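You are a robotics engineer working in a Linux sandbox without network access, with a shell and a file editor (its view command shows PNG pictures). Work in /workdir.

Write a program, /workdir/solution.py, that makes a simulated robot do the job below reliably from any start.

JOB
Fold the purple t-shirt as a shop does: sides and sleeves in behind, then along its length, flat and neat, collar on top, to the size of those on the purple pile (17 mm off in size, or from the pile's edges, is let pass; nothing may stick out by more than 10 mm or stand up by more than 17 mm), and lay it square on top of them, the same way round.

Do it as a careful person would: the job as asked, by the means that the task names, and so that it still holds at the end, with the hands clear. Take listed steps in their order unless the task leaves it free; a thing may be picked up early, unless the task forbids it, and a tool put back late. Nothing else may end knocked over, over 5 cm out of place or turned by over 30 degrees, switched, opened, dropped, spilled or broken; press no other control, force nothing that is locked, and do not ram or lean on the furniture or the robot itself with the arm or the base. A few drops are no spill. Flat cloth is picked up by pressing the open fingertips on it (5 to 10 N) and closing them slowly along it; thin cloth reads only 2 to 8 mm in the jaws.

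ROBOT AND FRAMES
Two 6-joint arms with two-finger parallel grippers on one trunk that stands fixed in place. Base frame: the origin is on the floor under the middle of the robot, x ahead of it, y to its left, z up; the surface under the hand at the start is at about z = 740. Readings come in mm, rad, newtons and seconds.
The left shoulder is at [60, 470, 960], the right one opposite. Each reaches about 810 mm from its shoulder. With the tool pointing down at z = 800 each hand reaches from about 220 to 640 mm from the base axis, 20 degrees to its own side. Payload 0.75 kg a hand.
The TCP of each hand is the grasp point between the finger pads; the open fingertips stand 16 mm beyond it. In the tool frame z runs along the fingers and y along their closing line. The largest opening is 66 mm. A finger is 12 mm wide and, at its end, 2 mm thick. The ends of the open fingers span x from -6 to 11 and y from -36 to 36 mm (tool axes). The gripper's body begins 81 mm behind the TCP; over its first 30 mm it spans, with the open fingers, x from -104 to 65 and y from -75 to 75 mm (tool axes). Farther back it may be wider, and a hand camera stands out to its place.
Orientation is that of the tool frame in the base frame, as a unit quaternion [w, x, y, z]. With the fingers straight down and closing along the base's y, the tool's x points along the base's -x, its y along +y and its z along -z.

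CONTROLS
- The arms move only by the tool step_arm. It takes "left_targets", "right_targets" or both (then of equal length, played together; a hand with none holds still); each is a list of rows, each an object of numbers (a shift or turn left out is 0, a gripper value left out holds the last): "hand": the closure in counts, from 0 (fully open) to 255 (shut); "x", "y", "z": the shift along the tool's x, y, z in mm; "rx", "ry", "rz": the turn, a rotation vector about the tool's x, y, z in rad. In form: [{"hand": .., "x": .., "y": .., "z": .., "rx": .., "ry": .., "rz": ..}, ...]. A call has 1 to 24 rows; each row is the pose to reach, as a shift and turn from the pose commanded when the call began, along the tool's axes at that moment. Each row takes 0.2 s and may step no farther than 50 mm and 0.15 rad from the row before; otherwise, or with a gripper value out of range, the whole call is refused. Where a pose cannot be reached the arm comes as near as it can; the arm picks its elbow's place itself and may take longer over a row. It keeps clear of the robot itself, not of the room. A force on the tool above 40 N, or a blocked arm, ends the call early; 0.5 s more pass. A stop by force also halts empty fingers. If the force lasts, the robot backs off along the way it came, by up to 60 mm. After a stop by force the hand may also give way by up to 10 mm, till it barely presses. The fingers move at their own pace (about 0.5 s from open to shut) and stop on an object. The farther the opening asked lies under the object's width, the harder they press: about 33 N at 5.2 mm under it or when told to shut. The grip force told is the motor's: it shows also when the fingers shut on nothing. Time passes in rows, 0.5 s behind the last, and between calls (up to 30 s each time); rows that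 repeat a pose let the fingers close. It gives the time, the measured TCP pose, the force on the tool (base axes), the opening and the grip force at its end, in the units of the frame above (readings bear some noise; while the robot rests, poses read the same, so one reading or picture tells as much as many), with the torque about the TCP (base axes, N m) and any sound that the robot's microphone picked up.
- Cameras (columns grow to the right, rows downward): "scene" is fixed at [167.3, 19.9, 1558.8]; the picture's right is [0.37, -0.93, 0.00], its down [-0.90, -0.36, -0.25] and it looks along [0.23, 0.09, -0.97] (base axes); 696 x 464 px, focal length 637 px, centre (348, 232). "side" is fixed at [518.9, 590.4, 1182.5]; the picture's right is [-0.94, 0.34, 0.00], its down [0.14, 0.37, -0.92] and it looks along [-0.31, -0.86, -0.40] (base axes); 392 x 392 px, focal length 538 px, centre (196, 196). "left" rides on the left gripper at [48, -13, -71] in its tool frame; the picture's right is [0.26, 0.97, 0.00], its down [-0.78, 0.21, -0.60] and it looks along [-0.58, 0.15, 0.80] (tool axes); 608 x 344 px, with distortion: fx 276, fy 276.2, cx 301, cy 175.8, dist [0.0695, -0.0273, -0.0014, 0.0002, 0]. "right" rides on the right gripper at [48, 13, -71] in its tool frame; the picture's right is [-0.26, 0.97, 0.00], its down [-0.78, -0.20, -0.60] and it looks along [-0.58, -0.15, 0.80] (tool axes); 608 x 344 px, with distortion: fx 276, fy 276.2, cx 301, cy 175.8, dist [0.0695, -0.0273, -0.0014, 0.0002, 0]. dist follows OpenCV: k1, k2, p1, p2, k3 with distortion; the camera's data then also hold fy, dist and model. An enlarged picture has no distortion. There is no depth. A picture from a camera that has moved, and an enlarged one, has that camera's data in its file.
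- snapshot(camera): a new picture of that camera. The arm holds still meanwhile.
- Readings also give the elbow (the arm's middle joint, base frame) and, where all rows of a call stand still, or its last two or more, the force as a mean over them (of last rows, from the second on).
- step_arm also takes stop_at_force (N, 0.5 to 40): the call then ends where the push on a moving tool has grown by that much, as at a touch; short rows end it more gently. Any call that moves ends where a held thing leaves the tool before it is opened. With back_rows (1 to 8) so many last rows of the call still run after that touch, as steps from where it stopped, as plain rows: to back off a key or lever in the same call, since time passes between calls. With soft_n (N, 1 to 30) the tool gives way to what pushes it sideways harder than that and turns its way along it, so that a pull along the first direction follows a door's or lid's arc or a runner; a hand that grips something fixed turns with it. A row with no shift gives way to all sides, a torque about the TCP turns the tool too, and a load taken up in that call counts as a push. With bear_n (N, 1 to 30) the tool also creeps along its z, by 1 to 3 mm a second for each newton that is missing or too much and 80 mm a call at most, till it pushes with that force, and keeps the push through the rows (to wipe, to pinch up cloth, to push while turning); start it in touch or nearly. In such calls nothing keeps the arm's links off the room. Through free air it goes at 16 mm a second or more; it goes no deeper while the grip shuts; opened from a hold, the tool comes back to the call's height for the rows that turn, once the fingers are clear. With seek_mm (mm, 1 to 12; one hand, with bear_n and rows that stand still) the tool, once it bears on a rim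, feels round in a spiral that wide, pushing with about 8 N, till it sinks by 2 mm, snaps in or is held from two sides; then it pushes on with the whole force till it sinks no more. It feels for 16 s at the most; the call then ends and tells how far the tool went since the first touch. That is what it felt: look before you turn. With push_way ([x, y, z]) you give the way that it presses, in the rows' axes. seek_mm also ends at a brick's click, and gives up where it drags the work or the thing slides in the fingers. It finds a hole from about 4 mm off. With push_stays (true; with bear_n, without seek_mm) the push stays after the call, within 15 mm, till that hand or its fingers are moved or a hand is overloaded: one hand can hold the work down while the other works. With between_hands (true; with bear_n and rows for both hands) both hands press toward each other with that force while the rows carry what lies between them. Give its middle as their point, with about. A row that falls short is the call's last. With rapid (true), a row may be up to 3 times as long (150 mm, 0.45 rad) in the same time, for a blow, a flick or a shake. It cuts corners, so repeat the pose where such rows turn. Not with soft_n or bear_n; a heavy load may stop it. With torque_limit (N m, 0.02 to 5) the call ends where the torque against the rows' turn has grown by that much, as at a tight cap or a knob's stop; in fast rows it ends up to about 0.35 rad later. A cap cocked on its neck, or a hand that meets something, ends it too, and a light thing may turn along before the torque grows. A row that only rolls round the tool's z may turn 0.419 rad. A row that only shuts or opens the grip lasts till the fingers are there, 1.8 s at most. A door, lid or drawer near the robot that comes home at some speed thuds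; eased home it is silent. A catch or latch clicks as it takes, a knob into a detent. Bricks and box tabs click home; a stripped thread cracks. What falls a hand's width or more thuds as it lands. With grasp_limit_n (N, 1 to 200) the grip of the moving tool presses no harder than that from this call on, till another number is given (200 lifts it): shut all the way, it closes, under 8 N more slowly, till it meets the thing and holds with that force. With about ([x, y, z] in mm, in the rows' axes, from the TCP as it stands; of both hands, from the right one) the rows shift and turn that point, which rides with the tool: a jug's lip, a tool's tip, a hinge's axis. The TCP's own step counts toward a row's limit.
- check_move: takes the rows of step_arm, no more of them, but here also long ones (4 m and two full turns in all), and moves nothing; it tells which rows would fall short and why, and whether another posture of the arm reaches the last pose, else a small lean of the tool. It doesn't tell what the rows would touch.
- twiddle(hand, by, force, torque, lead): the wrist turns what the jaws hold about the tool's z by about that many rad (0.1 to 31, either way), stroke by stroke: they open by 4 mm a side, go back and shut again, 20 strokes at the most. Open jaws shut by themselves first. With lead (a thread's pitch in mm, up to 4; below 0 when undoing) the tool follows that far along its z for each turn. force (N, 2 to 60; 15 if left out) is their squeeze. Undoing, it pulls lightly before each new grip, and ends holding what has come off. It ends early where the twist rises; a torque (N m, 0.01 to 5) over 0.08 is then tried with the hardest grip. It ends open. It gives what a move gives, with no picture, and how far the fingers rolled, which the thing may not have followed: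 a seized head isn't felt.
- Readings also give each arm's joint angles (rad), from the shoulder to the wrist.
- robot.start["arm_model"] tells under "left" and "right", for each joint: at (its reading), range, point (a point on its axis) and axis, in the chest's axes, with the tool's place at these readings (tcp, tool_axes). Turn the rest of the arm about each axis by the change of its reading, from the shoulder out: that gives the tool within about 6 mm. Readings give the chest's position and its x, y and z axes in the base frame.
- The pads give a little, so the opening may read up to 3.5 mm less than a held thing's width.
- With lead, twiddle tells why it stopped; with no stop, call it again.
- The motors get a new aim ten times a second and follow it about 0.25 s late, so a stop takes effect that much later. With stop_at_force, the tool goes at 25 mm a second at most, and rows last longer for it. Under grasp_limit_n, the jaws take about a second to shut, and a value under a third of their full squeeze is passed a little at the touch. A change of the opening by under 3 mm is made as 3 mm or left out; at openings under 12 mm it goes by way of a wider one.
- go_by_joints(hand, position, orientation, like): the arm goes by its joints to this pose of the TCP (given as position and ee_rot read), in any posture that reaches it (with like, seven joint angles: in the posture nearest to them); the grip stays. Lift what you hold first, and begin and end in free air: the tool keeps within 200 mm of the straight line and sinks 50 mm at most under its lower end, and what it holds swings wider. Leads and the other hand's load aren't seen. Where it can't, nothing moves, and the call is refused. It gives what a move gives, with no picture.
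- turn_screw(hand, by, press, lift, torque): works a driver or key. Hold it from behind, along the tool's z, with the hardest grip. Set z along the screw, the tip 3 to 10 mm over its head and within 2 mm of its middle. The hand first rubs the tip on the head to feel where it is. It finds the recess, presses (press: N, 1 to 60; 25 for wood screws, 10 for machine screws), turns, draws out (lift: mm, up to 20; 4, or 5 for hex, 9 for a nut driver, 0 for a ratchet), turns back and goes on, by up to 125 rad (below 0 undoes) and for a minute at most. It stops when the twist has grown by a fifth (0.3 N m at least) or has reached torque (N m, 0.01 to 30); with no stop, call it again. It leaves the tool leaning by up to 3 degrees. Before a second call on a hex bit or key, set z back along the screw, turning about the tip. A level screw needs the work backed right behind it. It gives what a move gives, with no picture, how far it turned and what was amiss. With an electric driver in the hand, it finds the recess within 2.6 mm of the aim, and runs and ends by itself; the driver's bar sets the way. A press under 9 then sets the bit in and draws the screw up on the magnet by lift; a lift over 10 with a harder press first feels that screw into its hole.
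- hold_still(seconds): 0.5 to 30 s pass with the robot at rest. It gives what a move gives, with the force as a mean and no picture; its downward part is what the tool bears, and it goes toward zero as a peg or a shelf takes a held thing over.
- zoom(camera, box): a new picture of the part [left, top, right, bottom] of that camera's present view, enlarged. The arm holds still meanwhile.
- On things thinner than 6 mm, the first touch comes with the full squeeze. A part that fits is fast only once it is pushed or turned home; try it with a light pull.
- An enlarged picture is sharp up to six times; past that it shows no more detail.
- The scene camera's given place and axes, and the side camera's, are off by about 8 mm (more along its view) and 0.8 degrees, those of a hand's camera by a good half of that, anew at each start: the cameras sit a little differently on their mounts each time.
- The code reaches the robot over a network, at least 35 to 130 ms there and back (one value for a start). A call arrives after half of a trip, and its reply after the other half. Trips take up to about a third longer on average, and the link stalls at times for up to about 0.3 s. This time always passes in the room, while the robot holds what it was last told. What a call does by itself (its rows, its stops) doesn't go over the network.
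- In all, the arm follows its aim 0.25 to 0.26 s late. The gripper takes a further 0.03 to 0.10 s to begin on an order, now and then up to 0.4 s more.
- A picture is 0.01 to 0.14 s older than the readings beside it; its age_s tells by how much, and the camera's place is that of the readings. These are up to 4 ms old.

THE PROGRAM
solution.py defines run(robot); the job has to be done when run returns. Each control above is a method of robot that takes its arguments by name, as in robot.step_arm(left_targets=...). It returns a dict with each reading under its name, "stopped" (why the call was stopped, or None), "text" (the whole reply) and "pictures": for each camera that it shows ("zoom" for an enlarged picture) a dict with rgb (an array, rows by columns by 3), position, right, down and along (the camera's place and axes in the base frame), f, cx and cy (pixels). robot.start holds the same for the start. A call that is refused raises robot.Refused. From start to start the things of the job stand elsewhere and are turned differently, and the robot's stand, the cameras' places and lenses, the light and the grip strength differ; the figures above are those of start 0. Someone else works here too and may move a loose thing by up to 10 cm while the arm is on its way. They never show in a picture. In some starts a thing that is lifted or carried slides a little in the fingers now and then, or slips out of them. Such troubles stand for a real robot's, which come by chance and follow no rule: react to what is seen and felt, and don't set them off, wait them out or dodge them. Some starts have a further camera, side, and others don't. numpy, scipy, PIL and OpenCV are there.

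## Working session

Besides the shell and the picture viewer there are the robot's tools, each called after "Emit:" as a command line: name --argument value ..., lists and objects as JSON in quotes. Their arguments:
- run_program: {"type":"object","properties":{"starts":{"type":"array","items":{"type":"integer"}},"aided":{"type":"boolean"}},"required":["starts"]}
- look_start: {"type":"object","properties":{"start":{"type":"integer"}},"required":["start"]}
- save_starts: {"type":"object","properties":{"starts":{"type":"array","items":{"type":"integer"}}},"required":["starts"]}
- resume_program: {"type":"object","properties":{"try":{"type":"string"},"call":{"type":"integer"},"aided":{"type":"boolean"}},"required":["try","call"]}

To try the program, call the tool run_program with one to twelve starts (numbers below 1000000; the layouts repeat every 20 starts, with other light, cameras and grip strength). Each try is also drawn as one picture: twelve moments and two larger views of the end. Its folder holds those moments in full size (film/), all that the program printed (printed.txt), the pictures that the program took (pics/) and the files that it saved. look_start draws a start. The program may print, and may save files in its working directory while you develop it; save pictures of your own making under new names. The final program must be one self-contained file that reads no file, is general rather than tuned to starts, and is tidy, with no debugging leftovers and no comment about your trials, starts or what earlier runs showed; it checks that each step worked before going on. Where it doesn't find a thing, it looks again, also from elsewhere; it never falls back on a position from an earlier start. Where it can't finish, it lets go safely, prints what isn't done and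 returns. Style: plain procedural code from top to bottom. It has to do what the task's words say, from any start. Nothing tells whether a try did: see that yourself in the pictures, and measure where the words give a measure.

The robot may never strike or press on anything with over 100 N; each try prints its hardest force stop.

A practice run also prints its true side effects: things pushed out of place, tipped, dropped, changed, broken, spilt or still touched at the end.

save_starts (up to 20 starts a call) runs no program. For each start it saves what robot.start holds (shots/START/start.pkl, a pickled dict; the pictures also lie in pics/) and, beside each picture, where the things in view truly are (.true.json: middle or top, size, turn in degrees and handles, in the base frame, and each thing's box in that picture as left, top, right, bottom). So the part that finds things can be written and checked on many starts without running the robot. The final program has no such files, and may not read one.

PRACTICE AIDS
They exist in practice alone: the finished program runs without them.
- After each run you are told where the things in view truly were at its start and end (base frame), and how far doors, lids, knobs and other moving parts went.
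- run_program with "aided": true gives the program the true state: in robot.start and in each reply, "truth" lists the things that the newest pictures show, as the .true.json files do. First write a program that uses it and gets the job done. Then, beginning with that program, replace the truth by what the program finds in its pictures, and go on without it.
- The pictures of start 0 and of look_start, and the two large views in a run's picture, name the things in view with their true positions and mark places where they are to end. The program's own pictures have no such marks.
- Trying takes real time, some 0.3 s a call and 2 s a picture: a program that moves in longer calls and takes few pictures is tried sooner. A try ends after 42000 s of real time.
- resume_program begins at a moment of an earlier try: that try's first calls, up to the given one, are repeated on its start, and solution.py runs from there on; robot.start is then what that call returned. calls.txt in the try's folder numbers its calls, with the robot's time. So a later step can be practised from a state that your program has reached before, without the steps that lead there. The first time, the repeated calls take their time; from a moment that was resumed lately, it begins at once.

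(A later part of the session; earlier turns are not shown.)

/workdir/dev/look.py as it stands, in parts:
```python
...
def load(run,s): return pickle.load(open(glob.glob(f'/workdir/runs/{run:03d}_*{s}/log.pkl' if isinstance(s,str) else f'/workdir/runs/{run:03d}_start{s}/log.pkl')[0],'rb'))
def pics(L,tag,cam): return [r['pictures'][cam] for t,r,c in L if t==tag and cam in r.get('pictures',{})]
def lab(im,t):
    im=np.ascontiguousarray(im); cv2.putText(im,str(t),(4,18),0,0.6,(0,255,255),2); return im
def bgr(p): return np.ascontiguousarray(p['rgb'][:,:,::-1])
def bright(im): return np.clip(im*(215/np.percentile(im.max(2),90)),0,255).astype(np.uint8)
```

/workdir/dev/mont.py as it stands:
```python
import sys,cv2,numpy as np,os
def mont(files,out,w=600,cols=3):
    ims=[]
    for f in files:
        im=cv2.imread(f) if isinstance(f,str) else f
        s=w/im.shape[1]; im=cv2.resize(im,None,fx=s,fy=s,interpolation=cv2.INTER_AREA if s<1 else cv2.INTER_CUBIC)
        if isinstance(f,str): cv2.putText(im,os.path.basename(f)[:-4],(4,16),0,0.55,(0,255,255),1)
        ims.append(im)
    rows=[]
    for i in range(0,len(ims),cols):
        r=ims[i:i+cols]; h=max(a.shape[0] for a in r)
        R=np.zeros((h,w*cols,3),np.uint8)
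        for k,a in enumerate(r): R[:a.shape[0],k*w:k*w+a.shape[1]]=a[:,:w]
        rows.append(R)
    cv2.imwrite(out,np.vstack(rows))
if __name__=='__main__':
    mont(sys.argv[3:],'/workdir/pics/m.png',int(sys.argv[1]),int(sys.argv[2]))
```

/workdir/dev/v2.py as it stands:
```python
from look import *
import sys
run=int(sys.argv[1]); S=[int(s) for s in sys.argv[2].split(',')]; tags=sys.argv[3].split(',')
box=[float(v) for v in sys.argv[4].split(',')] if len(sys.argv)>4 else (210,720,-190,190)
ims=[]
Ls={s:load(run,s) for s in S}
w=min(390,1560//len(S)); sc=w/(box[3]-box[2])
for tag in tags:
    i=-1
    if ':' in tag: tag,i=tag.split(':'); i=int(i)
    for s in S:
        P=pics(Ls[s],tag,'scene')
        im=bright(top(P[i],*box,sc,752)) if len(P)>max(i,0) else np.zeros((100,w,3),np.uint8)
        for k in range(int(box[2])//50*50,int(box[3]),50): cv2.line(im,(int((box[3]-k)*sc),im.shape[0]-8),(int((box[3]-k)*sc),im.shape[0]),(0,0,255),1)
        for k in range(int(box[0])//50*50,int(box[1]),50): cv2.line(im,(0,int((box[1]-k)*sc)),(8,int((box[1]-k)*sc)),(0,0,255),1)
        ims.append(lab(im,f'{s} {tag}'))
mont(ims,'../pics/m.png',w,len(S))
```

View /workdir/pics/m.png

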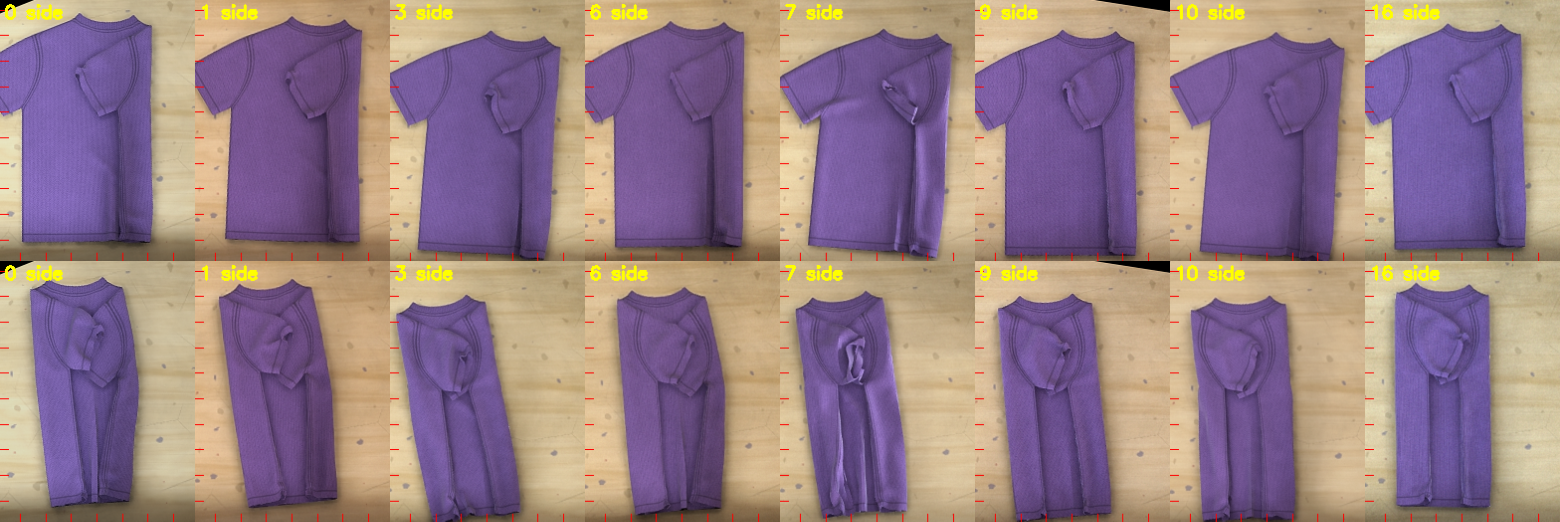

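```bash
cd /workdir/dev; python3 v2.py 13 0,1,3,6,7,9,10,16 slid:1,slid,dragged,fixed 200,720,-230,310; grep -n 'slide' ../runs/013_start0/out.txt ../runs/013_start6/out.txt ../runs/013_start16/out.txt| cut -c1-200
```

```text
../runs/013_start0/out.txt:11:  t=15.9 bring_in_reach>slide | l [497.3, 137.7, 741.1] e=[0.7, -0.1, 5.6] F=[-12, 9, 9] g=66.0
../runs/013_start0/out.txt:12:  t=17.4 bring_in_reach>slide | l [537.3, 202.6, 741.4] e=[-1.6, -16.4, 5.9] F=[11, -10, 7] g=65.6
../runs/013_start0/out.txt:13:  t=18.2 slide>make_up | l [535.9, 212.0, 741.5] e=[-1.6, -16.2, 6.0] F=[12, -9, 5] g=65.6
../runs/013_start0/out.txt:14:  t=19.4 bring_in_reach>slide | l [525.4, 212.1, 810.6] e=[-2.8, 1.6, -14.9] F=[1, 0, -6] g=66.0
../runs/013_start0/out.txt:15:  t=21.8 slide>withdraw | l [281.8, 308.3, 948.5] e=[1.8, -1.7, -1.5] F=[8, -4, 0] g=66.0
../runs/013_start0/out.txt:40:  t=48.6 bring_in_reach>slide | r [471.4, -90.4, 740.3] e=[-0.5, 0.2, 5.2] F=[-14, -13, 9] g=65.6
../runs/013_start0/out.txt:41:  t=49.8 bring_in_reach>slide | r [467.5, -126.3, 741.1] e=[-12.6, 28.0, 6.0] F=[11, 17, 4] g=64.6
../runs/013_start0/out.txt:42:  t=50.8 slide>make_up | r [470.7, -134.7, 741.1] e=[-20.5, 37.6, 6.0] F=[3, 13, 6] g=64.6
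../runs/013_start0/out.txt:43:  t=52.0 bring_in_reach>slide | r [483.1, -154.1, 810.1] e=[-5.6, -1.7, -15.0] F=[1, 1, -7] g=65.6
../runs/013_start0/out.txt:44:  t=54.1 slide>withdraw | r [281.7, -305.0, 949.8] e=[1.7, 5.0, -0.2] F=[8, 6, 0] g=65.6
../runs/013_start0/out.txt:47:  t=57.3 bring_in_reach>slide | r [464.5, -115.7, 743.4] e=[-1.7, 2.1, 7.6] F=[-12, -10, 11] g=66.0
../runs/013_start0/out.txt:48:  t=58.3 bring_in_reach>slide | r [460.7, -144.5, 743.7] e=[-1.5, 13.9, 7.9] F=[11, 12, 8] g=64.9
../runs/013_start0/out.txt:49:  t=59.5 bring_in_reach>slide | r [460.3, -140.6, 813.3] e=[-3.9, -2.2, -12.5] F=[2, 1, -7] g=65.6
../runs/013_start0/out.txt:50:  t=61.6 slide>withdraw | r [282.8, -304.4, 949.1] e=[2.8, 5.6, -0.9] F=[7, 7, 1] g=65.6
../runs/013_start0/out.txt:53:  t=64.9 bring_in_reach>slide | r [492.2, -125.0, 744.3] e=[1.1, 0.1, 8.9] F=[-9, -8, 13] g=65.6
../runs/013_start0/out.txt:54:  t=65.8 bring_in_reach>slide | r [497.0, -128.9, 744.3] e=[-8.6, 18.5, 8.9] F=[-4, 2, 11] g=64.9
../runs/013_start0/out.txt:55:  t=66.6 slide>make_up | r [504.6, -137.2, 744.2] e=[-6.3, 21.9, 8.8] F=[11, 12, 10] g=64.9
../runs/013_start0/out.txt:56:  t=67.8 bring_in_reach>slide | r [496.4, -144.2, 807.2] e=[-3.6, -1.8, -18.2] F=[0, 2, -8] g=65.6
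../runs/013_start0/out.txt:57:  t=70.1 slide>withdraw | r [280.7, -306.1, 948.8] e=[0.7, 3.9, -1.2] F=[8, 6, -1] g=65.6
../runs/013_start6/out.txt:11:  t=15.6 bring_in_reach>slide | l [498.7, 136.7, 742.2] e=[1.3, -1.1, 6.8] F=[-13, 10, 9] g=66.0
../runs/013_start6/out.txt:12:  t=17.2 bring_in_reach>slide | l [539.3, 203.2, 742.3] e=[-1.4, -14.8, 6.9] F=[9, -8, 8] g=65.7
../runs/013_start6/out.txt:13:  t=18.0 slide>make_up | l [538.9, 210.9, 742.1] e=[-0.6, -13.8, 6.7] F=[13, -10, 5] g=65.7
../runs/013_start6/out.txt:14:  t=19.2 bring_in_reach>slide | l [526.2, 210.3, 809.1] e=[-3.8, 3.3, -16.3] F=[1, -1, -8] g=66.0
../runs/013_start6/out.txt:15:  t=21.6 slide>withdraw | l [284.0, 309.8, 949.3] e=[4.0, -0.2, -0.7] F=[7, -5, -1] g=66.0
../runs/013_start6/out.txt:39:  t=48.4 bring_in_reach>slide | r [471.0, -95.3, 740.1] e=[-0.5, 1.0, 4.9] F=[-14, -12, 6] g=65.7
../runs/013_start6/out.txt:40:  t=49.6 bring_in_reach>slide | r [465.1, -132.5, 740.7] e=[-8.3, 22.7, 5.5] F=[12, 17, 4] g=64.8
../runs/013_start6/out.txt:41:  t=50.6 slide>make_up | r [466.7, -140.3, 740.9] e=[-14.4, 28.6, 5.7] F=[7, 15, 6] g=64.8
../runs/013_start6/out.txt:42:  t=52.0 bring_in_reach>slide | r [475.8, -152.6, 811.3] e=[-4.6, -3.7, -13.9] F=[0, -1, -7] g=65.7
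../runs/013_start6/out.txt:43:  t=54.1 slide>withdraw | r [281.0, -306.8, 950.4] e=[1.0, 3.2, 0.4] F=[7, 6, 0] g=65.7
../runs/013_start6/out.txt:46:  t=57.5 bring_in_reach>slide | r [457.2, -121.5, 741.9] e=[-1.2, -0.7, 5.9] F=[-12, -10, 9] g=65.7
../runs/013_start6/out.txt:47:  t=58.5 bring_in_reach>slide | r [447.0, -144.8, 742.2] e=[0.6, 10.8, 6.2] F=[10, 11, 7] g=65.4
../runs/013_start6/out.txt:48:  t=59.7 bring_in_reach>slide | r [449.0, -139.8, 812.0] e=[-3.9, -3.1, -14.0] F=[0, 0, -8] g=65.7
../runs/013_start6/out.txt:49:  t=61.9 slide>withdraw | r [281.2, -306.4, 949.1] e=[1.2, 3.6, -0.9] F=[8, 6, 1] g=65.7
../runs/013_start6/out.txt:52:  t=65.3 bring_in_reach>slide | r [486.4, -121.6, 744.0] e=[1.6, 1.4, 8.5] F=[-14, -11, 11] g=66.0
../runs/013_start6/out.txt:53:  t=66.4 bring_in_reach>slide | r [490.8, -131.4, 744.2] e=[-2.9, 18.5, 8.7] F=[11, 13, 8] g=65.1
../runs/013_start6/out.txt:54:  t=67.2 slide>make_up | r [492.6, -141.6, 744.4] e=[-3.0, 17.8, 8.9] F=[11, 13, 7] g=65.1
../runs/013_start6/out.txt:55:  t=68.4 bring_in_reach>slide | r [484.6, -141.7, 810.3] e=[-4.7, -1.3, -15.2] F=[0, 0, -7] g=65.7
../runs/013_start6/out.txt:56:  t=70.8 slide>withdraw | r [281.7, -305.8, 951.0] e=[1.7, 4.2, 1.0] F=[7, 6, 2] g=65.7
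../runs/013_start16/out.txt:11:  t=16.1 bring_in_reach>slide | l [494.5, 140.2, 742.0] e=[1.6, -0.6, 6.4] F=[-11, 9, 9] g=66.1
../runs/013_start16/out.txt:12:  t=17.6 bring_in_reach>slide | l [532.1, 208.1, 742.1] e=[-0.9, -15.6, 6.5] F=[9, -9, 8] g=65.5
../runs/013_start16/out.txt:13:  t=18.5 slide>make_up | l [531.9, 216.1, 742.0] e=[-0.1, -15.3, 6.4] F=[11, -9, 6] g=65.5
../runs/013_start16/out.txt:14:  t=19.7 bring_in_reach>slide | l [520.4, 214.8, 809.4] e=[-2.9, 1.4, -16.2] F=[3, -1, -8] g=66.1
../runs/013_start16/out.txt:15:  t=21.9 slide>withdraw | l [285.3, 310.0, 947.6] e=[5.3, -0.0, -2.4] F=[8, -5, 0] g=66.1
../runs/013_start16/out.txt:37:  t=47.6 bring_in_reach>slide | r [482.6, -86.4, 743.5] e=[0.7, 1.9, 8.7] F=[-8, -8, 7] g=66.1
../runs/013_start16/out.txt:38:  t=48.8 bring_in_reach>slide | r [488.2, -126.5, 743.2] e=[-4.1, 15.2, 8.4] F=[11, 12, 6] g=65.5
../runs/013_start16/out.txt:39:  t=49.6 slide>make_up | r [489.6, -128.3, 743.1] e=[-6.1, 18.7, 8.3] F=[8, 10, 8] g=65.5
../runs/013_start16/out.txt:40:  t=50.8 bring_in_reach>slide | r [487.3, -129.2, 809.0] e=[-4.5, -1.8, -15.8] F=[2, 2, -6] g=66.1
../runs/013_start16/out.txt:41:  t=53.2 slide>withdraw | r [281.7, -307.6, 948.8] e=[1.7, 2.4, -1.2] F=[7, 6, 0] g=66.1
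../runs/013_start16/out.txt:44:  t=56.6 bring_in_reach>slide | r [483.0, -126.3, 743.2] e=[-0.3, 0.8, 7.6] F=[-11, -9, 10] g=66.1
../runs/013_start16/out.txt:45:  t=57.6 bring_in_reach>slide | r [484.3, -133.6, 743.2] e=[-4.7, 17.0, 7.6] F=[9, 12, 8] g=65.2
../runs/013_start16/out.txt:46:  t=58.4 slide>make_up | r [486.8, -141.9, 743.0] e=[-4.7, 17.2, 7.4] F=[9, 11, 9] g=65.2
../runs/013_start16/out.txt:47:  t=59.6 bring_in_reach>slide | r [483.5, -143.1, 811.3] e=[-3.3, -3.5, -14.3] F=[1, 0, -8] g=66.1
../runs/013_start16/out.txt:48:  t=62.0 slide>withdraw | r [281.0, -308.4, 950.5] e=[1.0, 1.6, 0.5] F=[7, 5, -1] g=66.1
```

View /workdir/pics/m.png

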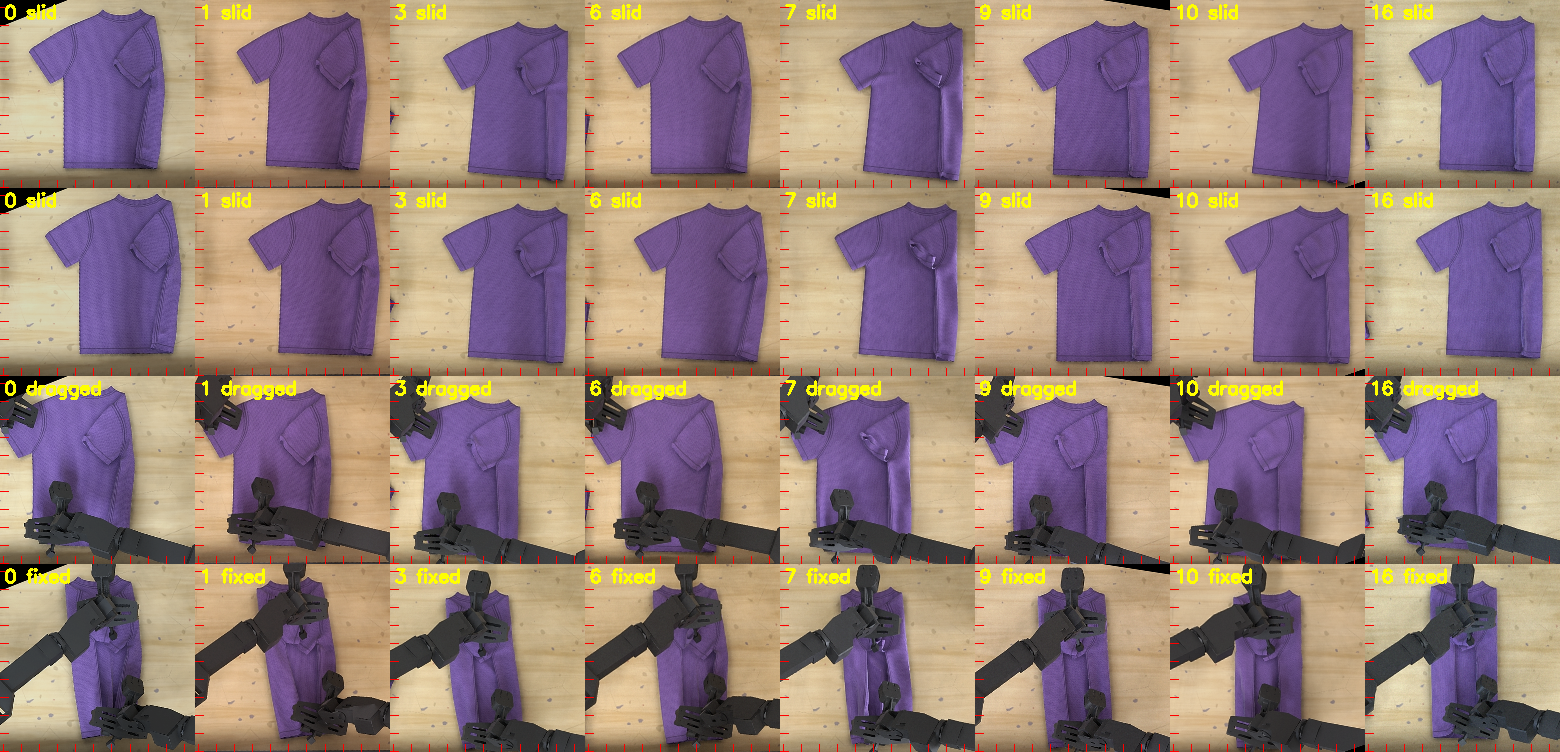

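```bash
cd /workdir/dev; for s in 3 16; do echo == $s; grep -A200 -n '^survey' ../runs/013_start$s/out.txt | grep -v slide | cut -c1-230 | sed 's/^[0-9]*-//' | tail -62; done
```

```text
== 3
  t=23.3 fold_side>pinch | l [246.2, -68.5, 771.6] e=[4.0, -0.5, 3.6] F=[-1, 6, 4] g=66.0 | r [586.1, -147.8, 773.7] e=[0.9, 3.4, 5.7] F=[2, 0, 4] g=66.0
corner [20.5, 9.4]
corner [-3.4, -7.5]
  t=24.6 fold_side>pinch | l [265.9, -61.0, 761.4] e=[3.2, -2.4, 5.4] F=[1, -3, 5] g=35.0 | r [580.2, -156.7, 752.4] e=[-1.5, 2.0, -3.6] F=[10, 6, -2] g=26.0
  t=25.8 fold_side>pinch | l [266.3, -62.0, 743.9] e=[6.9, -5.9, 15.4] F=[5, -8, 16] g=35.6 | r [585.5, -154.0, 743.1] e=[2.3, 6.7, 16.5] F=[-12, -7, 14] g=25.8
  t=27.5 fold_side>pinch | l [271.7, -59.6, 744.5] e=[8.5, -10.2, 16.0] F=[4, -12, 11] g=2.3 | r [587.3, -149.8, 743.0] e=[5.6, 5.7, 16.4] F=[-14, -9, 14] g=1.6
  t=29.7 _run_code>fold_side | l [265.4, -175.8, 753.5] e=[3.5, -0.8, 3.5] F=[-1, 5, 6] g=2.1 | r [577.6, -275.7, 753.0] e=[1.6, 3.1, 3.0] F=[-7, -4, 3] g=1.6
  t=30.4 fold_side>make_up | l [264.4, -174.8, 750.1] e=[6.1, -0.6, 0.1] F=[4, -9, 1] g=2.1 | r [572.7, -277.9, 747.8] e=[-1.6, 3.9, -2.2] F=[10, 7, 0] g=1.6
shirt [222.2, -47.8, 3.4]
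#dragged own [[253.0, -184.0], [222.0, 123.0], [564.0, 224.0], [582.0, -277.0]] neck [662.0, -25.0, 742.0] top 753.0 c [460.0, -33.0, 742.0]
  t=35.1 _run_code>fold_side | l [247.7, -87.3, 754.6] e=[1.1, -0.3, -2.4] F=[2, -5, -1] g=2.1 | r [559.1, 4.1, 757.8] e=[-1.0, -1.8, 0.8] F=[-13, -13, 6] g=1.6
crease [94.6, 90.1, 85.6] 3.8 -6.3
  t=36.2 _run_code>fold_side | l [248.3, -78.5, 747.7] e=[1.7, 0.9, -9.3] F=[7, -16, -5] g=2.1 | r [554.8, -4.2, 746.1] e=[-5.2, 2.4, -10.9] F=[15, 18, -6] g=1.6
crease [92.5, 88.9, 85.2] 1.7 -7.0
  t=37.2 _run_code>fold_side | l [247.9, -75.1, 748.0] e=[1.3, 0.9, -9.0] F=[6, -16, -7] g=2.1 | r [555.2, -18.4, 746.2] e=[-4.8, 2.3, -10.8] F=[15, 17, -6] g=1.6
#fixed own [[238.0, -84.0], [230.0, 128.0], [575.0, 204.0], [557.0, -12.0]] neck [656.0, -50.0, 742.0] top 763.0 c [455.0, -13.0, 744.0]
  t=38.0 _run_code>fold_side | l [247.9, -75.0, 748.1] e=[1.3, 1.0, -8.9] F=[7, -15, -6] g=2.1 | r [555.2, -18.5, 746.4] e=[-4.8, 2.1, -10.6] F=[14, 16, -6] g=1.6
  t=39.6 fold_side>let_go | l [246.0, -63.4, 809.1] e=[-0.6, 0.5, -12.9] F=[4, -13, -7] g=23.9 | r [557.4, -13.3, 800.8] e=[-2.6, -4.7, -21.2] F=[2, 2, -7] g=24.6
  t=42.6 fold_side>withdraw | l [282.3, 306.8, 949.1] e=[2.3, -3.2, -0.9] F=[8, -6, 0] g=66.0 | r [282.3, -307.7, 949.2] e=[2.3, 2.3, -0.8] F=[7, 6, 0] g=65.5
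shirt [216.5, -37.9, -3.1]
#side own [[227.0, -72.0], [238.0, 131.0], [586.0, 193.0], [552.0, -16.0]] neck [656.0, -64.0, 742.0] top 763.0 c [457.0, -18.0, 744.0]
folded [87.5, 86.5, 85.5] [90.5, 92.5, 94.5]
shirt [219.7, -91.5, -1.5]
#slid own [[235.0, -129.0], [252.0, 90.0], [581.0, 153.0], [551.0, -58.0]] neck [659.0, -102.0, 742.0] top 762.0 c [462.0, -63.0, 744.0]
shirt [241.8, -92.9, -0.7]
#slid own [[250.0, -129.0], [261.0, 90.0], [600.0, 155.0], [566.0, -55.0]] neck [675.0, -101.0, 742.0] top 761.0 c [477.0, -61.0, 744.0]
  t=62.2 fold_side>pinch | l [589.2, 147.4, 773.2] e=[-0.6, -4.9, 5.2] F=[-2, 0, 5] g=66.0 | r [248.0, 67.1, 772.2] e=[0.6, 0.0, 4.2] F=[1, 3, 5] g=65.5
corner [22.9, 7.2]
corner [-0.0, 11.9]
  t=63.5 fold_side>pinch | l [589.0, 160.4, 755.2] e=[-0.8, -3.7, -0.8] F=[8, -5, 2] g=26.0 | r [271.3, 73.2, 757.2] e=[1.1, -1.1, 1.2] F=[-8, -21, 3] g=34.5
  t=64.7 fold_side>pinch | l [594.8, 158.9, 744.3] e=[4.1, -8.9, 17.9] F=[-10, 5, 15] g=25.8 | r [273.3, 78.2, 742.1] e=[4.2, 2.9, 14.4] F=[-4, -11, 15] g=35.0
  t=66.4 fold_side>pinch | l [595.0, 155.3, 744.0] e=[5.9, -7.2, 17.6] F=[-12, 6, 14] g=2.3 | r [278.1, 77.5, 742.3] e=[5.1, 9.0, 14.6] F=[7, 17, 11] g=2.5
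  t=68.4 _run_code>fold_side | l [579.5, 275.2, 752.5] e=[1.1, -6.6, 2.5] F=[2, -1, 3] g=2.3 | r [265.6, 185.2, 749.4] e=[2.1, -1.4, -0.6] F=[3, 6, 1] g=2.5
  t=69.1 fold_side>make_up | l [573.6, 283.1, 742.4] e=[-3.6, -5.2, -7.6] F=[17, -10, -2] g=2.3 | r [265.4, 185.6, 749.4] e=[4.0, -2.4, -0.6] F=[-4, -9, 3] g=2.5
shirt [216.7, 38.1, -0.7]
#dragged own [[229.0, 4.0], [258.0, 193.0], [586.0, 276.0], [551.0, 80.0]] neck [660.0, 31.0, 742.0] top 760.0 c [460.0, 73.0, 744.0]
  t=73.6 _run_code>fold_side | l [558.1, 18.9, 757.1] e=[-0.6, 0.8, 0.1] F=[-15, 14, 5] g=2.1 | r [242.8, 92.1, 755.8] e=[2.5, -0.3, -1.2] F=[0, 4, 1] g=2.5
crease [110.0, 99.1, 88.1] 12.0 -8.0
  t=74.7 _run_code>fold_side | l [554.3, 28.4, 748.9] e=[-4.4, -5.8, -8.1] F=[16, -16, -4] g=2.1 | r [240.6, 65.9, 747.1] e=[0.4, -2.5, -9.9] F=[5, 14, -6] g=2.5
crease [100.6, 97.1, 93.5] 6.7 -6.5
  t=75.7 _run_code>fold_side | l [554.1, 40.2, 748.9] e=[-4.7, -6.9, -8.1] F=[16, -16, -4] g=2.1 | r [239.5, 52.0, 747.4] e=[-0.7, -2.9, -9.6] F=[5, 14, -7] g=2.5
#fixed own [[228.0, -14.0], [234.0, 60.0], [556.0, 24.0], [534.0, 99.0]] neck [646.0, 66.0, 742.0] top 767.0 c [446.0, 47.0, 747.0]
  t=76.5 _run_code>fold_side | l [554.2, 40.8, 749.0] e=[-4.6, -6.3, -8.0] F=[14, -16, -4] g=2.1 | r [239.5, 51.8, 747.6] e=[-0.7, -3.2, -9.4] F=[7, 13, -7] g=2.5
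  t=78.1 fold_side>let_go | l [556.3, 39.4, 800.9] e=[-2.4, 4.3, -21.1] F=[1, -2, -8] g=24.2 | r [240.5, 42.4, 811.8] e=[0.2, -0.5, -10.2] F=[4, 11, -7] g=24.6
  t=81.0 fold_side>withdraw | l [282.5, 306.4, 949.4] e=[2.5, -3.6, -0.6] F=[7, -7, 0] g=65.8 | r [281.0, -307.1, 949.6] e=[1.0, 2.9, -0.4] F=[7, 6, -1] g=66.0
shirt [213.4, 3.5, 10.9]
#side own [[232.0, -24.0], [231.0, 60.0], [558.0, 33.0], [533.0, 112.0]] neck [646.0, 87.0, 742.0] top 769.0 c [448.0, 54.0, 747.0]
folded [96.1, 94.4, 92.6] [93.5, 98.5, 103.5]
  t=84.4 fold_length>scoop | l [218.9, 116.1, 786.4] e=[0.3, -0.3, 25.8] F=[-6, 14, 21] g=55.9 | r [258.9, -91.0, 772.9] e=[0.2, -0.1, 12.4] F=[-6, -5, 5] g=55.9 SHORT ["row 13 (row 13: the arm would meet the robot's body; shor
FAILED Traceback (most recent call last):
  File "solution.py", line 850, in run
    try: _run(Wrap(robot))
         ~~~~^^^^^^^^^^^^^
  File "solution.py", line 792, in run
    packet, made = fold_length(robot, frame, creases, size[0])
                   ~~~~~~~~~~~^^^^^^^^^^^^^^^^^^^^^^^^^^^^^^^^
  File "solution.py", line 662, in fold_length
    places = scoop(robot, grips)
  File "solution.py", line 623, in scoop
    raise Slipped("the cloth's edge was not where it seemed to be")
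<run_path>.Slipped: the cloth's edge was not where it seemed to be

== 16
  t=11.2 _run_code>view_pile | l [340.0, 393.0, 1039.2] e=[-2.7, 0.0, -0.8] F=[-10, 2, -4] g=66.1
  t=13.1 _run_code>withdraw | l [279.7, 309.6, 950.8] e=[-0.3, -0.4, 0.8] F=[8, -5, 1] g=66.1 | r [281.2, -308.8, 948.6] e=[1.2, 1.2, -1.4] F=[6, 4, -2] g=66.1
shirt [233.5, 96.1, 0.3]
#slid own [[240.0, -69.0], [238.0, 264.0], [583.0, 351.0], [579.0, -153.0]] neck [669.0, 98.0, 742.0] top 748.0 c [468.0, 99.0, 742.0]
  t=25.2 fold_side>pinch | l [243.0, -63.6, 771.5] e=[4.7, 0.3, 3.5] F=[0, -1, 5] g=66.1 | r [580.1, -148.2, 772.0] e=[-0.1, 2.8, 4.0] F=[-4, -2, 4] g=66.1
corner [12.7, 7.7]
corner [-7.2, -5.9]
  t=27.2 fold_side>pinch | l [253.6, -56.4, 757.5] e=[2.7, -0.2, 1.5] F=[-3, 6, 3] g=35.1 | r [568.9, -154.7, 747.3] e=[-4.1, 2.2, -8.7] F=[15, 10, -3] g=26.1
  t=28.4 fold_side>pinch | l [254.4, -58.1, 741.1] e=[6.0, -2.1, 12.3] F=[-4, 10, 15] g=35.4 | r [574.0, -154.3, 741.0] e=[-3.1, 4.8, 14.1] F=[-26, -16, 20] g=26.7
  t=30.2 fold_side>pinch | l [258.3, -57.1, 741.1] e=[6.1, -7.8, 12.3] F=[4, -14, 10] g=2.0 | r [580.7, -151.3, 741.3] e=[5.0, 2.4, 14.3] F=[-8, -7, 12] g=2.0
  t=32.2 _run_code>fold_side | l [258.1, -172.6, 746.9] e=[1.7, 3.6, -3.1] F=[-5, 16, 5] g=2.0 | r [573.4, -271.5, 752.9] e=[0.1, 6.1, 2.9] F=[-7, -4, 4] g=1.7
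  t=33.0 fold_side>make_up | l [258.5, -177.5, 747.4] e=[3.7, 2.3, -2.6] F=[-7, 21, 4] g=2.0 | r [571.5, -277.1, 748.2] e=[-1.8, 6.6, -1.8] F=[9, 6, 0] g=1.7
shirt [230.2, -45.1, 2.4]
#dragged own [[255.0, -182.0], [227.0, 128.0], [574.0, 220.0], [576.0, -278.0]] neck [662.0, -32.0, 742.0] top 755.0 c [461.0, -34.0, 742.0]
  t=38.0 _run_code>fold_side | l [250.9, -82.2, 752.6] e=[1.0, 3.2, -4.4] F=[3, -7, 0] g=2.0 | r [566.8, 3.5, 757.6] e=[-0.3, -0.0, 0.6] F=[-13, -13, 5] g=1.7
crease [91.6, 92.5, 93.4] 1.0 -0.7
#fixed own [[248.0, -87.0], [227.0, 129.0], [574.0, 220.0], [579.0, -3.0]] neck [662.0, -32.0, 742.0] top 778.0 c [460.0, -5.0, 745.0]
  t=39.1 _run_code>fold_side | l [250.9, -82.1, 752.6] e=[1.0, 3.3, -4.4] F=[2, -4, 0] g=2.0 | r [567.3, 4.3, 754.6] e=[0.2, 0.7, 2.2] F=[-9, -10, 6] g=1.7
  t=40.8 fold_side>let_go | l [249.2, -69.5, 809.2] e=[-0.8, 3.9, -12.8] F=[6, -15, -7] g=23.8 | r [561.3, 7.1, 795.0] e=[-2.0, -4.9, -22.4] F=[3, 3, -8] g=23.8
  t=44.0 fold_side>withdraw | l [279.2, 307.2, 948.0] e=[-0.8, -2.8, -2.0] F=[8, -6, 0] g=65.8 | r [281.2, -305.9, 948.9] e=[1.2, 4.1, -1.1] F=[7, 6, -1] g=66.1
shirt [236.7, -46.7, 3.0]
#side own [[238.0, -77.0], [228.0, 129.0], [574.0, 220.0], [567.0, 13.0]] neck [662.0, -33.0, 742.0] top 764.0 c [460.0, -4.0, 744.0]
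folded [90.3, 93.2, 96.1] [90.5, 92.5, 94.5]
shirt [235.2, -76.6, 0.7]
#slid own [[248.0, -110.0], [248.0, 101.0], [584.0, 178.0], [570.0, -29.0]] neck [667.0, -76.0, 742.0] top 763.0 c [469.0, -43.0, 744.0]
shirt [238.8, -97.4, 0.9]
#slid own [[252.0, -130.0], [255.0, 82.0], [585.0, 158.0], [574.0, -49.0]] neck [672.0, -94.0, 742.0] top 764.0 c [474.0, -64.0, 744.0]
  t=65.3 fold_side>pinch | l [581.4, 153.1, 773.7] e=[1.2, -3.9, 5.7] F=[0, -1, 4] g=65.8 | r [241.1, 65.4, 775.2] e=[1.0, 2.7, 7.2] F=[0, 0, 4] g=66.1
corner [24.7, 12.3]
corner [-1.4, 6.4]
  t=66.7 fold_side>pinch | l [579.3, 160.6, 759.7] e=[0.5, -2.8, 3.7] F=[3, -2, 3] g=25.8 | r [265.9, 75.7, 759.1] e=[1.1, 0.8, 3.1] F=[-9, -21, 2] g=35.1
  t=68.2 fold_side>pinch | l [582.7, 159.7, 741.9] e=[4.4, -6.5, 15.1] F=[2, -2, 11] g=25.5 | r [267.0, 77.9, 738.1] e=[3.3, 3.7, 10.3] F=[-2, -3, 9] g=35.1
  t=70.0 fold_side>pinch | l [582.3, 156.0, 742.2] e=[5.4, -5.0, 15.4] F=[-15, 9, 13] g=2.0 | r [268.5, 76.3, 737.5] e=[0.8, 8.7, 9.7] F=[7, 20, 7] g=2.0
  t=72.2 _run_code>fold_side | l [578.8, 272.6, 754.7] e=[1.3, -5.4, 4.7] F=[1, -2, 2] g=2.0 | r [267.5, 189.8, 751.8] e=[2.7, -0.4, 1.8] F=[3, 7, 2] g=1.7
  t=73.0 fold_side>make_up | l [572.9, 278.0, 745.7] e=[-3.2, -5.4, -4.3] F=[16, -10, -2] g=2.0 | r [265.0, 190.8, 751.3] e=[3.0, 0.2, 1.3] F=[0, 1, 2] g=1.7
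shirt [228.0, 25.2, 1.2]
#dragged own [[241.0, 0.0], [270.0, 198.0], [577.0, 275.0], [567.0, 77.0]] neck [664.0, 30.0, 742.0] top 767.0 c [465.0, 63.0, 744.0]
  t=78.0 _run_code>fold_side | l [571.3, 0.3, 757.6] e=[0.8, 4.2, 0.6] F=[-11, 12, 6] g=2.0 | r [252.2, 80.3, 763.3] e=[1.2, 3.8, 6.3] F=[0, 3, 4] g=1.7
crease [98.4, 94.2, 90.1] 7.4 -0.7
  t=79.2 _run_code>fold_side | l [572.8, -0.6, 758.8] e=[2.3, 1.9, 1.8] F=[3, -2, 3] g=2.0 | r [250.5, 60.7, 746.4] e=[-0.4, -1.0, -10.6] F=[6, 14, -7] g=1.7
crease [89.2, 89.9, 90.5] -1.5 -2.2
#fixed own [[240.0, -6.0], [256.0, 67.0], [577.0, -5.0], [566.0, 73.0]] neck [664.0, 30.0, 742.0] top 769.0 c [464.0, 30.0, 746.0]
  t=80.3 _run_code>fold_side | l [572.7, -0.7, 755.3] e=[2.2, 1.8, 4.2] F=[-3, 4, 6] g=2.0 | r [250.5, 60.5, 746.7] e=[-0.4, -1.2, -10.3] F=[6, 14, -7] g=1.7
  t=81.9 fold_side>let_go | l [566.1, -5.4, 794.6] e=[-1.7, 6.5, -21.5] F=[8, -8, -8] g=23.8 | r [250.1, 49.7, 813.2] e=[-0.9, 0.0, -8.8] F=[4, 12, -7] g=23.8
  t=85.2 fold_side>withdraw | l [282.2, 306.6, 949.1] e=[2.2, -3.4, -0.9] F=[8, -6, 0] g=65.5 | r [279.5, -307.9, 950.1] e=[-0.5, 2.1, 0.1] F=[8, 7, -1] g=65.8
shirt [240.2, 22.1, 2.1]
#side own [[240.0, -7.0], [252.0, 66.0], [571.0, -11.0], [567.0, 75.0]] neck [664.0, 31.0, 742.0] top 763.0 c [464.0, 32.0, 746.0]
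folded [96.0, 92.7, 89.3] [90.7, 91.8, 92.9]
  t=89.1 fold_length>scoop | l [264.7, 134.1, 768.6] e=[2.1, 1.5, 8.0] F=[-7, 10, 19] g=54.2 | r [271.4, -80.6, 764.7] e=[0.9, 0.7, 4.1] F=[-6, -5, 7] g=55.7
FAILED Traceback (most recent call last):
  File "solution.py", line 850, in run
    try: _run(Wrap(robot))
         ~~~~^^^^^^^^^^^^^
  File "solution.py", line 792, in run
    packet, made = fold_length(robot, frame, creases, size[0])
                   ~~~~~~~~~~~^^^^^^^^^^^^^^^^^^^^^^^^^^^^^^^^
  File "solution.py", line 662, in fold_length
    places = scoop(robot, grips)
  File "solution.py", line 623, in scoop
    raise Slipped("the cloth's edge was not where it seemed to be")
<run_path>.Slipped: the cloth's edge was not where it seemed to be
```

```bash
cd /workdir/dev; cat > /tmp/a.py <<'E'
import sys; sys.path.insert(0,'/workdir/dev')
from look import *
ims=[]
for s in (0,1,6,7,9,10,16,3):
    L=load(13,s)
    for h in ('left','right'):
        P=pics(L,'scoop',h)
        if P: ims.append(lab(bright(bgr(P[-1])),f'{s} {h}'))
mont(ims,'../pics/m.png',500,3)
E
python3 /tmp/a.py; grep -h -A1 'fold_length>scoop' ../runs/013_start*/out.txt | cut -c1-400
```

```text
  t=96.9 fold_length>scoop | l [255.1, 95.3, 769.0] e=[-0.3, 2.3, 8.4] F=[-3, 4, 7] g=55.4 | r [255.2, -102.4, 764.0] e=[-0.6, 1.2, 3.4] F=[-5, -4, 6] g=56.1
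FAILED Traceback (most recent call last):
--
  t=87.6 fold_length>scoop | l [257.2, 103.0, 764.8] e=[3.6, 2.4, 4.2] F=[-6, 11, 14] g=55.1 | r [270.4, -108.1, 765.5] e=[-0.3, 0.9, 4.9] F=[-8, -7, 12] g=55.1
FAILED Traceback (most recent call last):
--
  t=89.4 fold_length>scoop | l [236.8, 136.7, 770.6] e=[1.1, -0.1, 10.0] F=[-7, 14, 24] g=54.2 | r [246.4, -73.9, 766.4] e=[1.5, -0.3, 5.8] F=[-7, -11, 14] g=54.7
edge left [-14.1, 0.0]
--
  t=89.1 fold_length>scoop | l [264.7, 134.1, 768.6] e=[2.1, 1.5, 8.0] F=[-7, 10, 19] g=54.2 | r [271.4, -80.6, 764.7] e=[0.9, 0.7, 4.1] F=[-6, -5, 7] g=55.7
FAILED Traceback (most recent call last):
--
  t=84.4 fold_length>scoop | l [218.9, 116.1, 786.4] e=[0.3, -0.3, 25.8] F=[-6, 14, 21] g=55.9 | r [258.9, -91.0, 772.9] e=[0.2, -0.1, 12.4] F=[-6, -5, 5] g=55.9 SHORT ["row 13 (row 13: the arm would meet the robot's body; short by 11.0 mm and 0.0 rad)"]
FAILED Traceback (most recent call last):
--
  t=99.0 fold_length>scoop | l [254.7, 106.7, 763.3] e=[1.1, -0.0, 2.8] F=[-5, 6, 9] g=55.5 | r [262.4, -103.6, 763.6] e=[-0.8, 0.4, 3.1] F=[-5, -5, 6] g=55.8
FAILED Traceback (most recent call last):
--
  t=85.4 fold_length>scoop | l [249.0, 127.0, 769.6] e=[0.8, -0.6, 9.0] F=[-8, 13, 20] g=54.6 | r [272.2, -76.6, 770.8] e=[1.4, 1.0, 10.2] F=[-9, -13, 18] g=54.6
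FAILED Traceback (most recent call last):
--
  t=92.8 fold_length>scoop | l [236.9, 120.7, 777.0] e=[1.2, 0.5, 16.4] F=[-4, 3, 7] g=55.9 | r [260.3, -98.5, 772.2] e=[0.3, 0.3, 11.6] F=[-5, -4, 6] g=55.9 SHORT ["row 12 (row 12: the arm would meet the robot's body; short by 5.0 mm and 0.0 rad)"]
edge left [15.1, -4.2]
```

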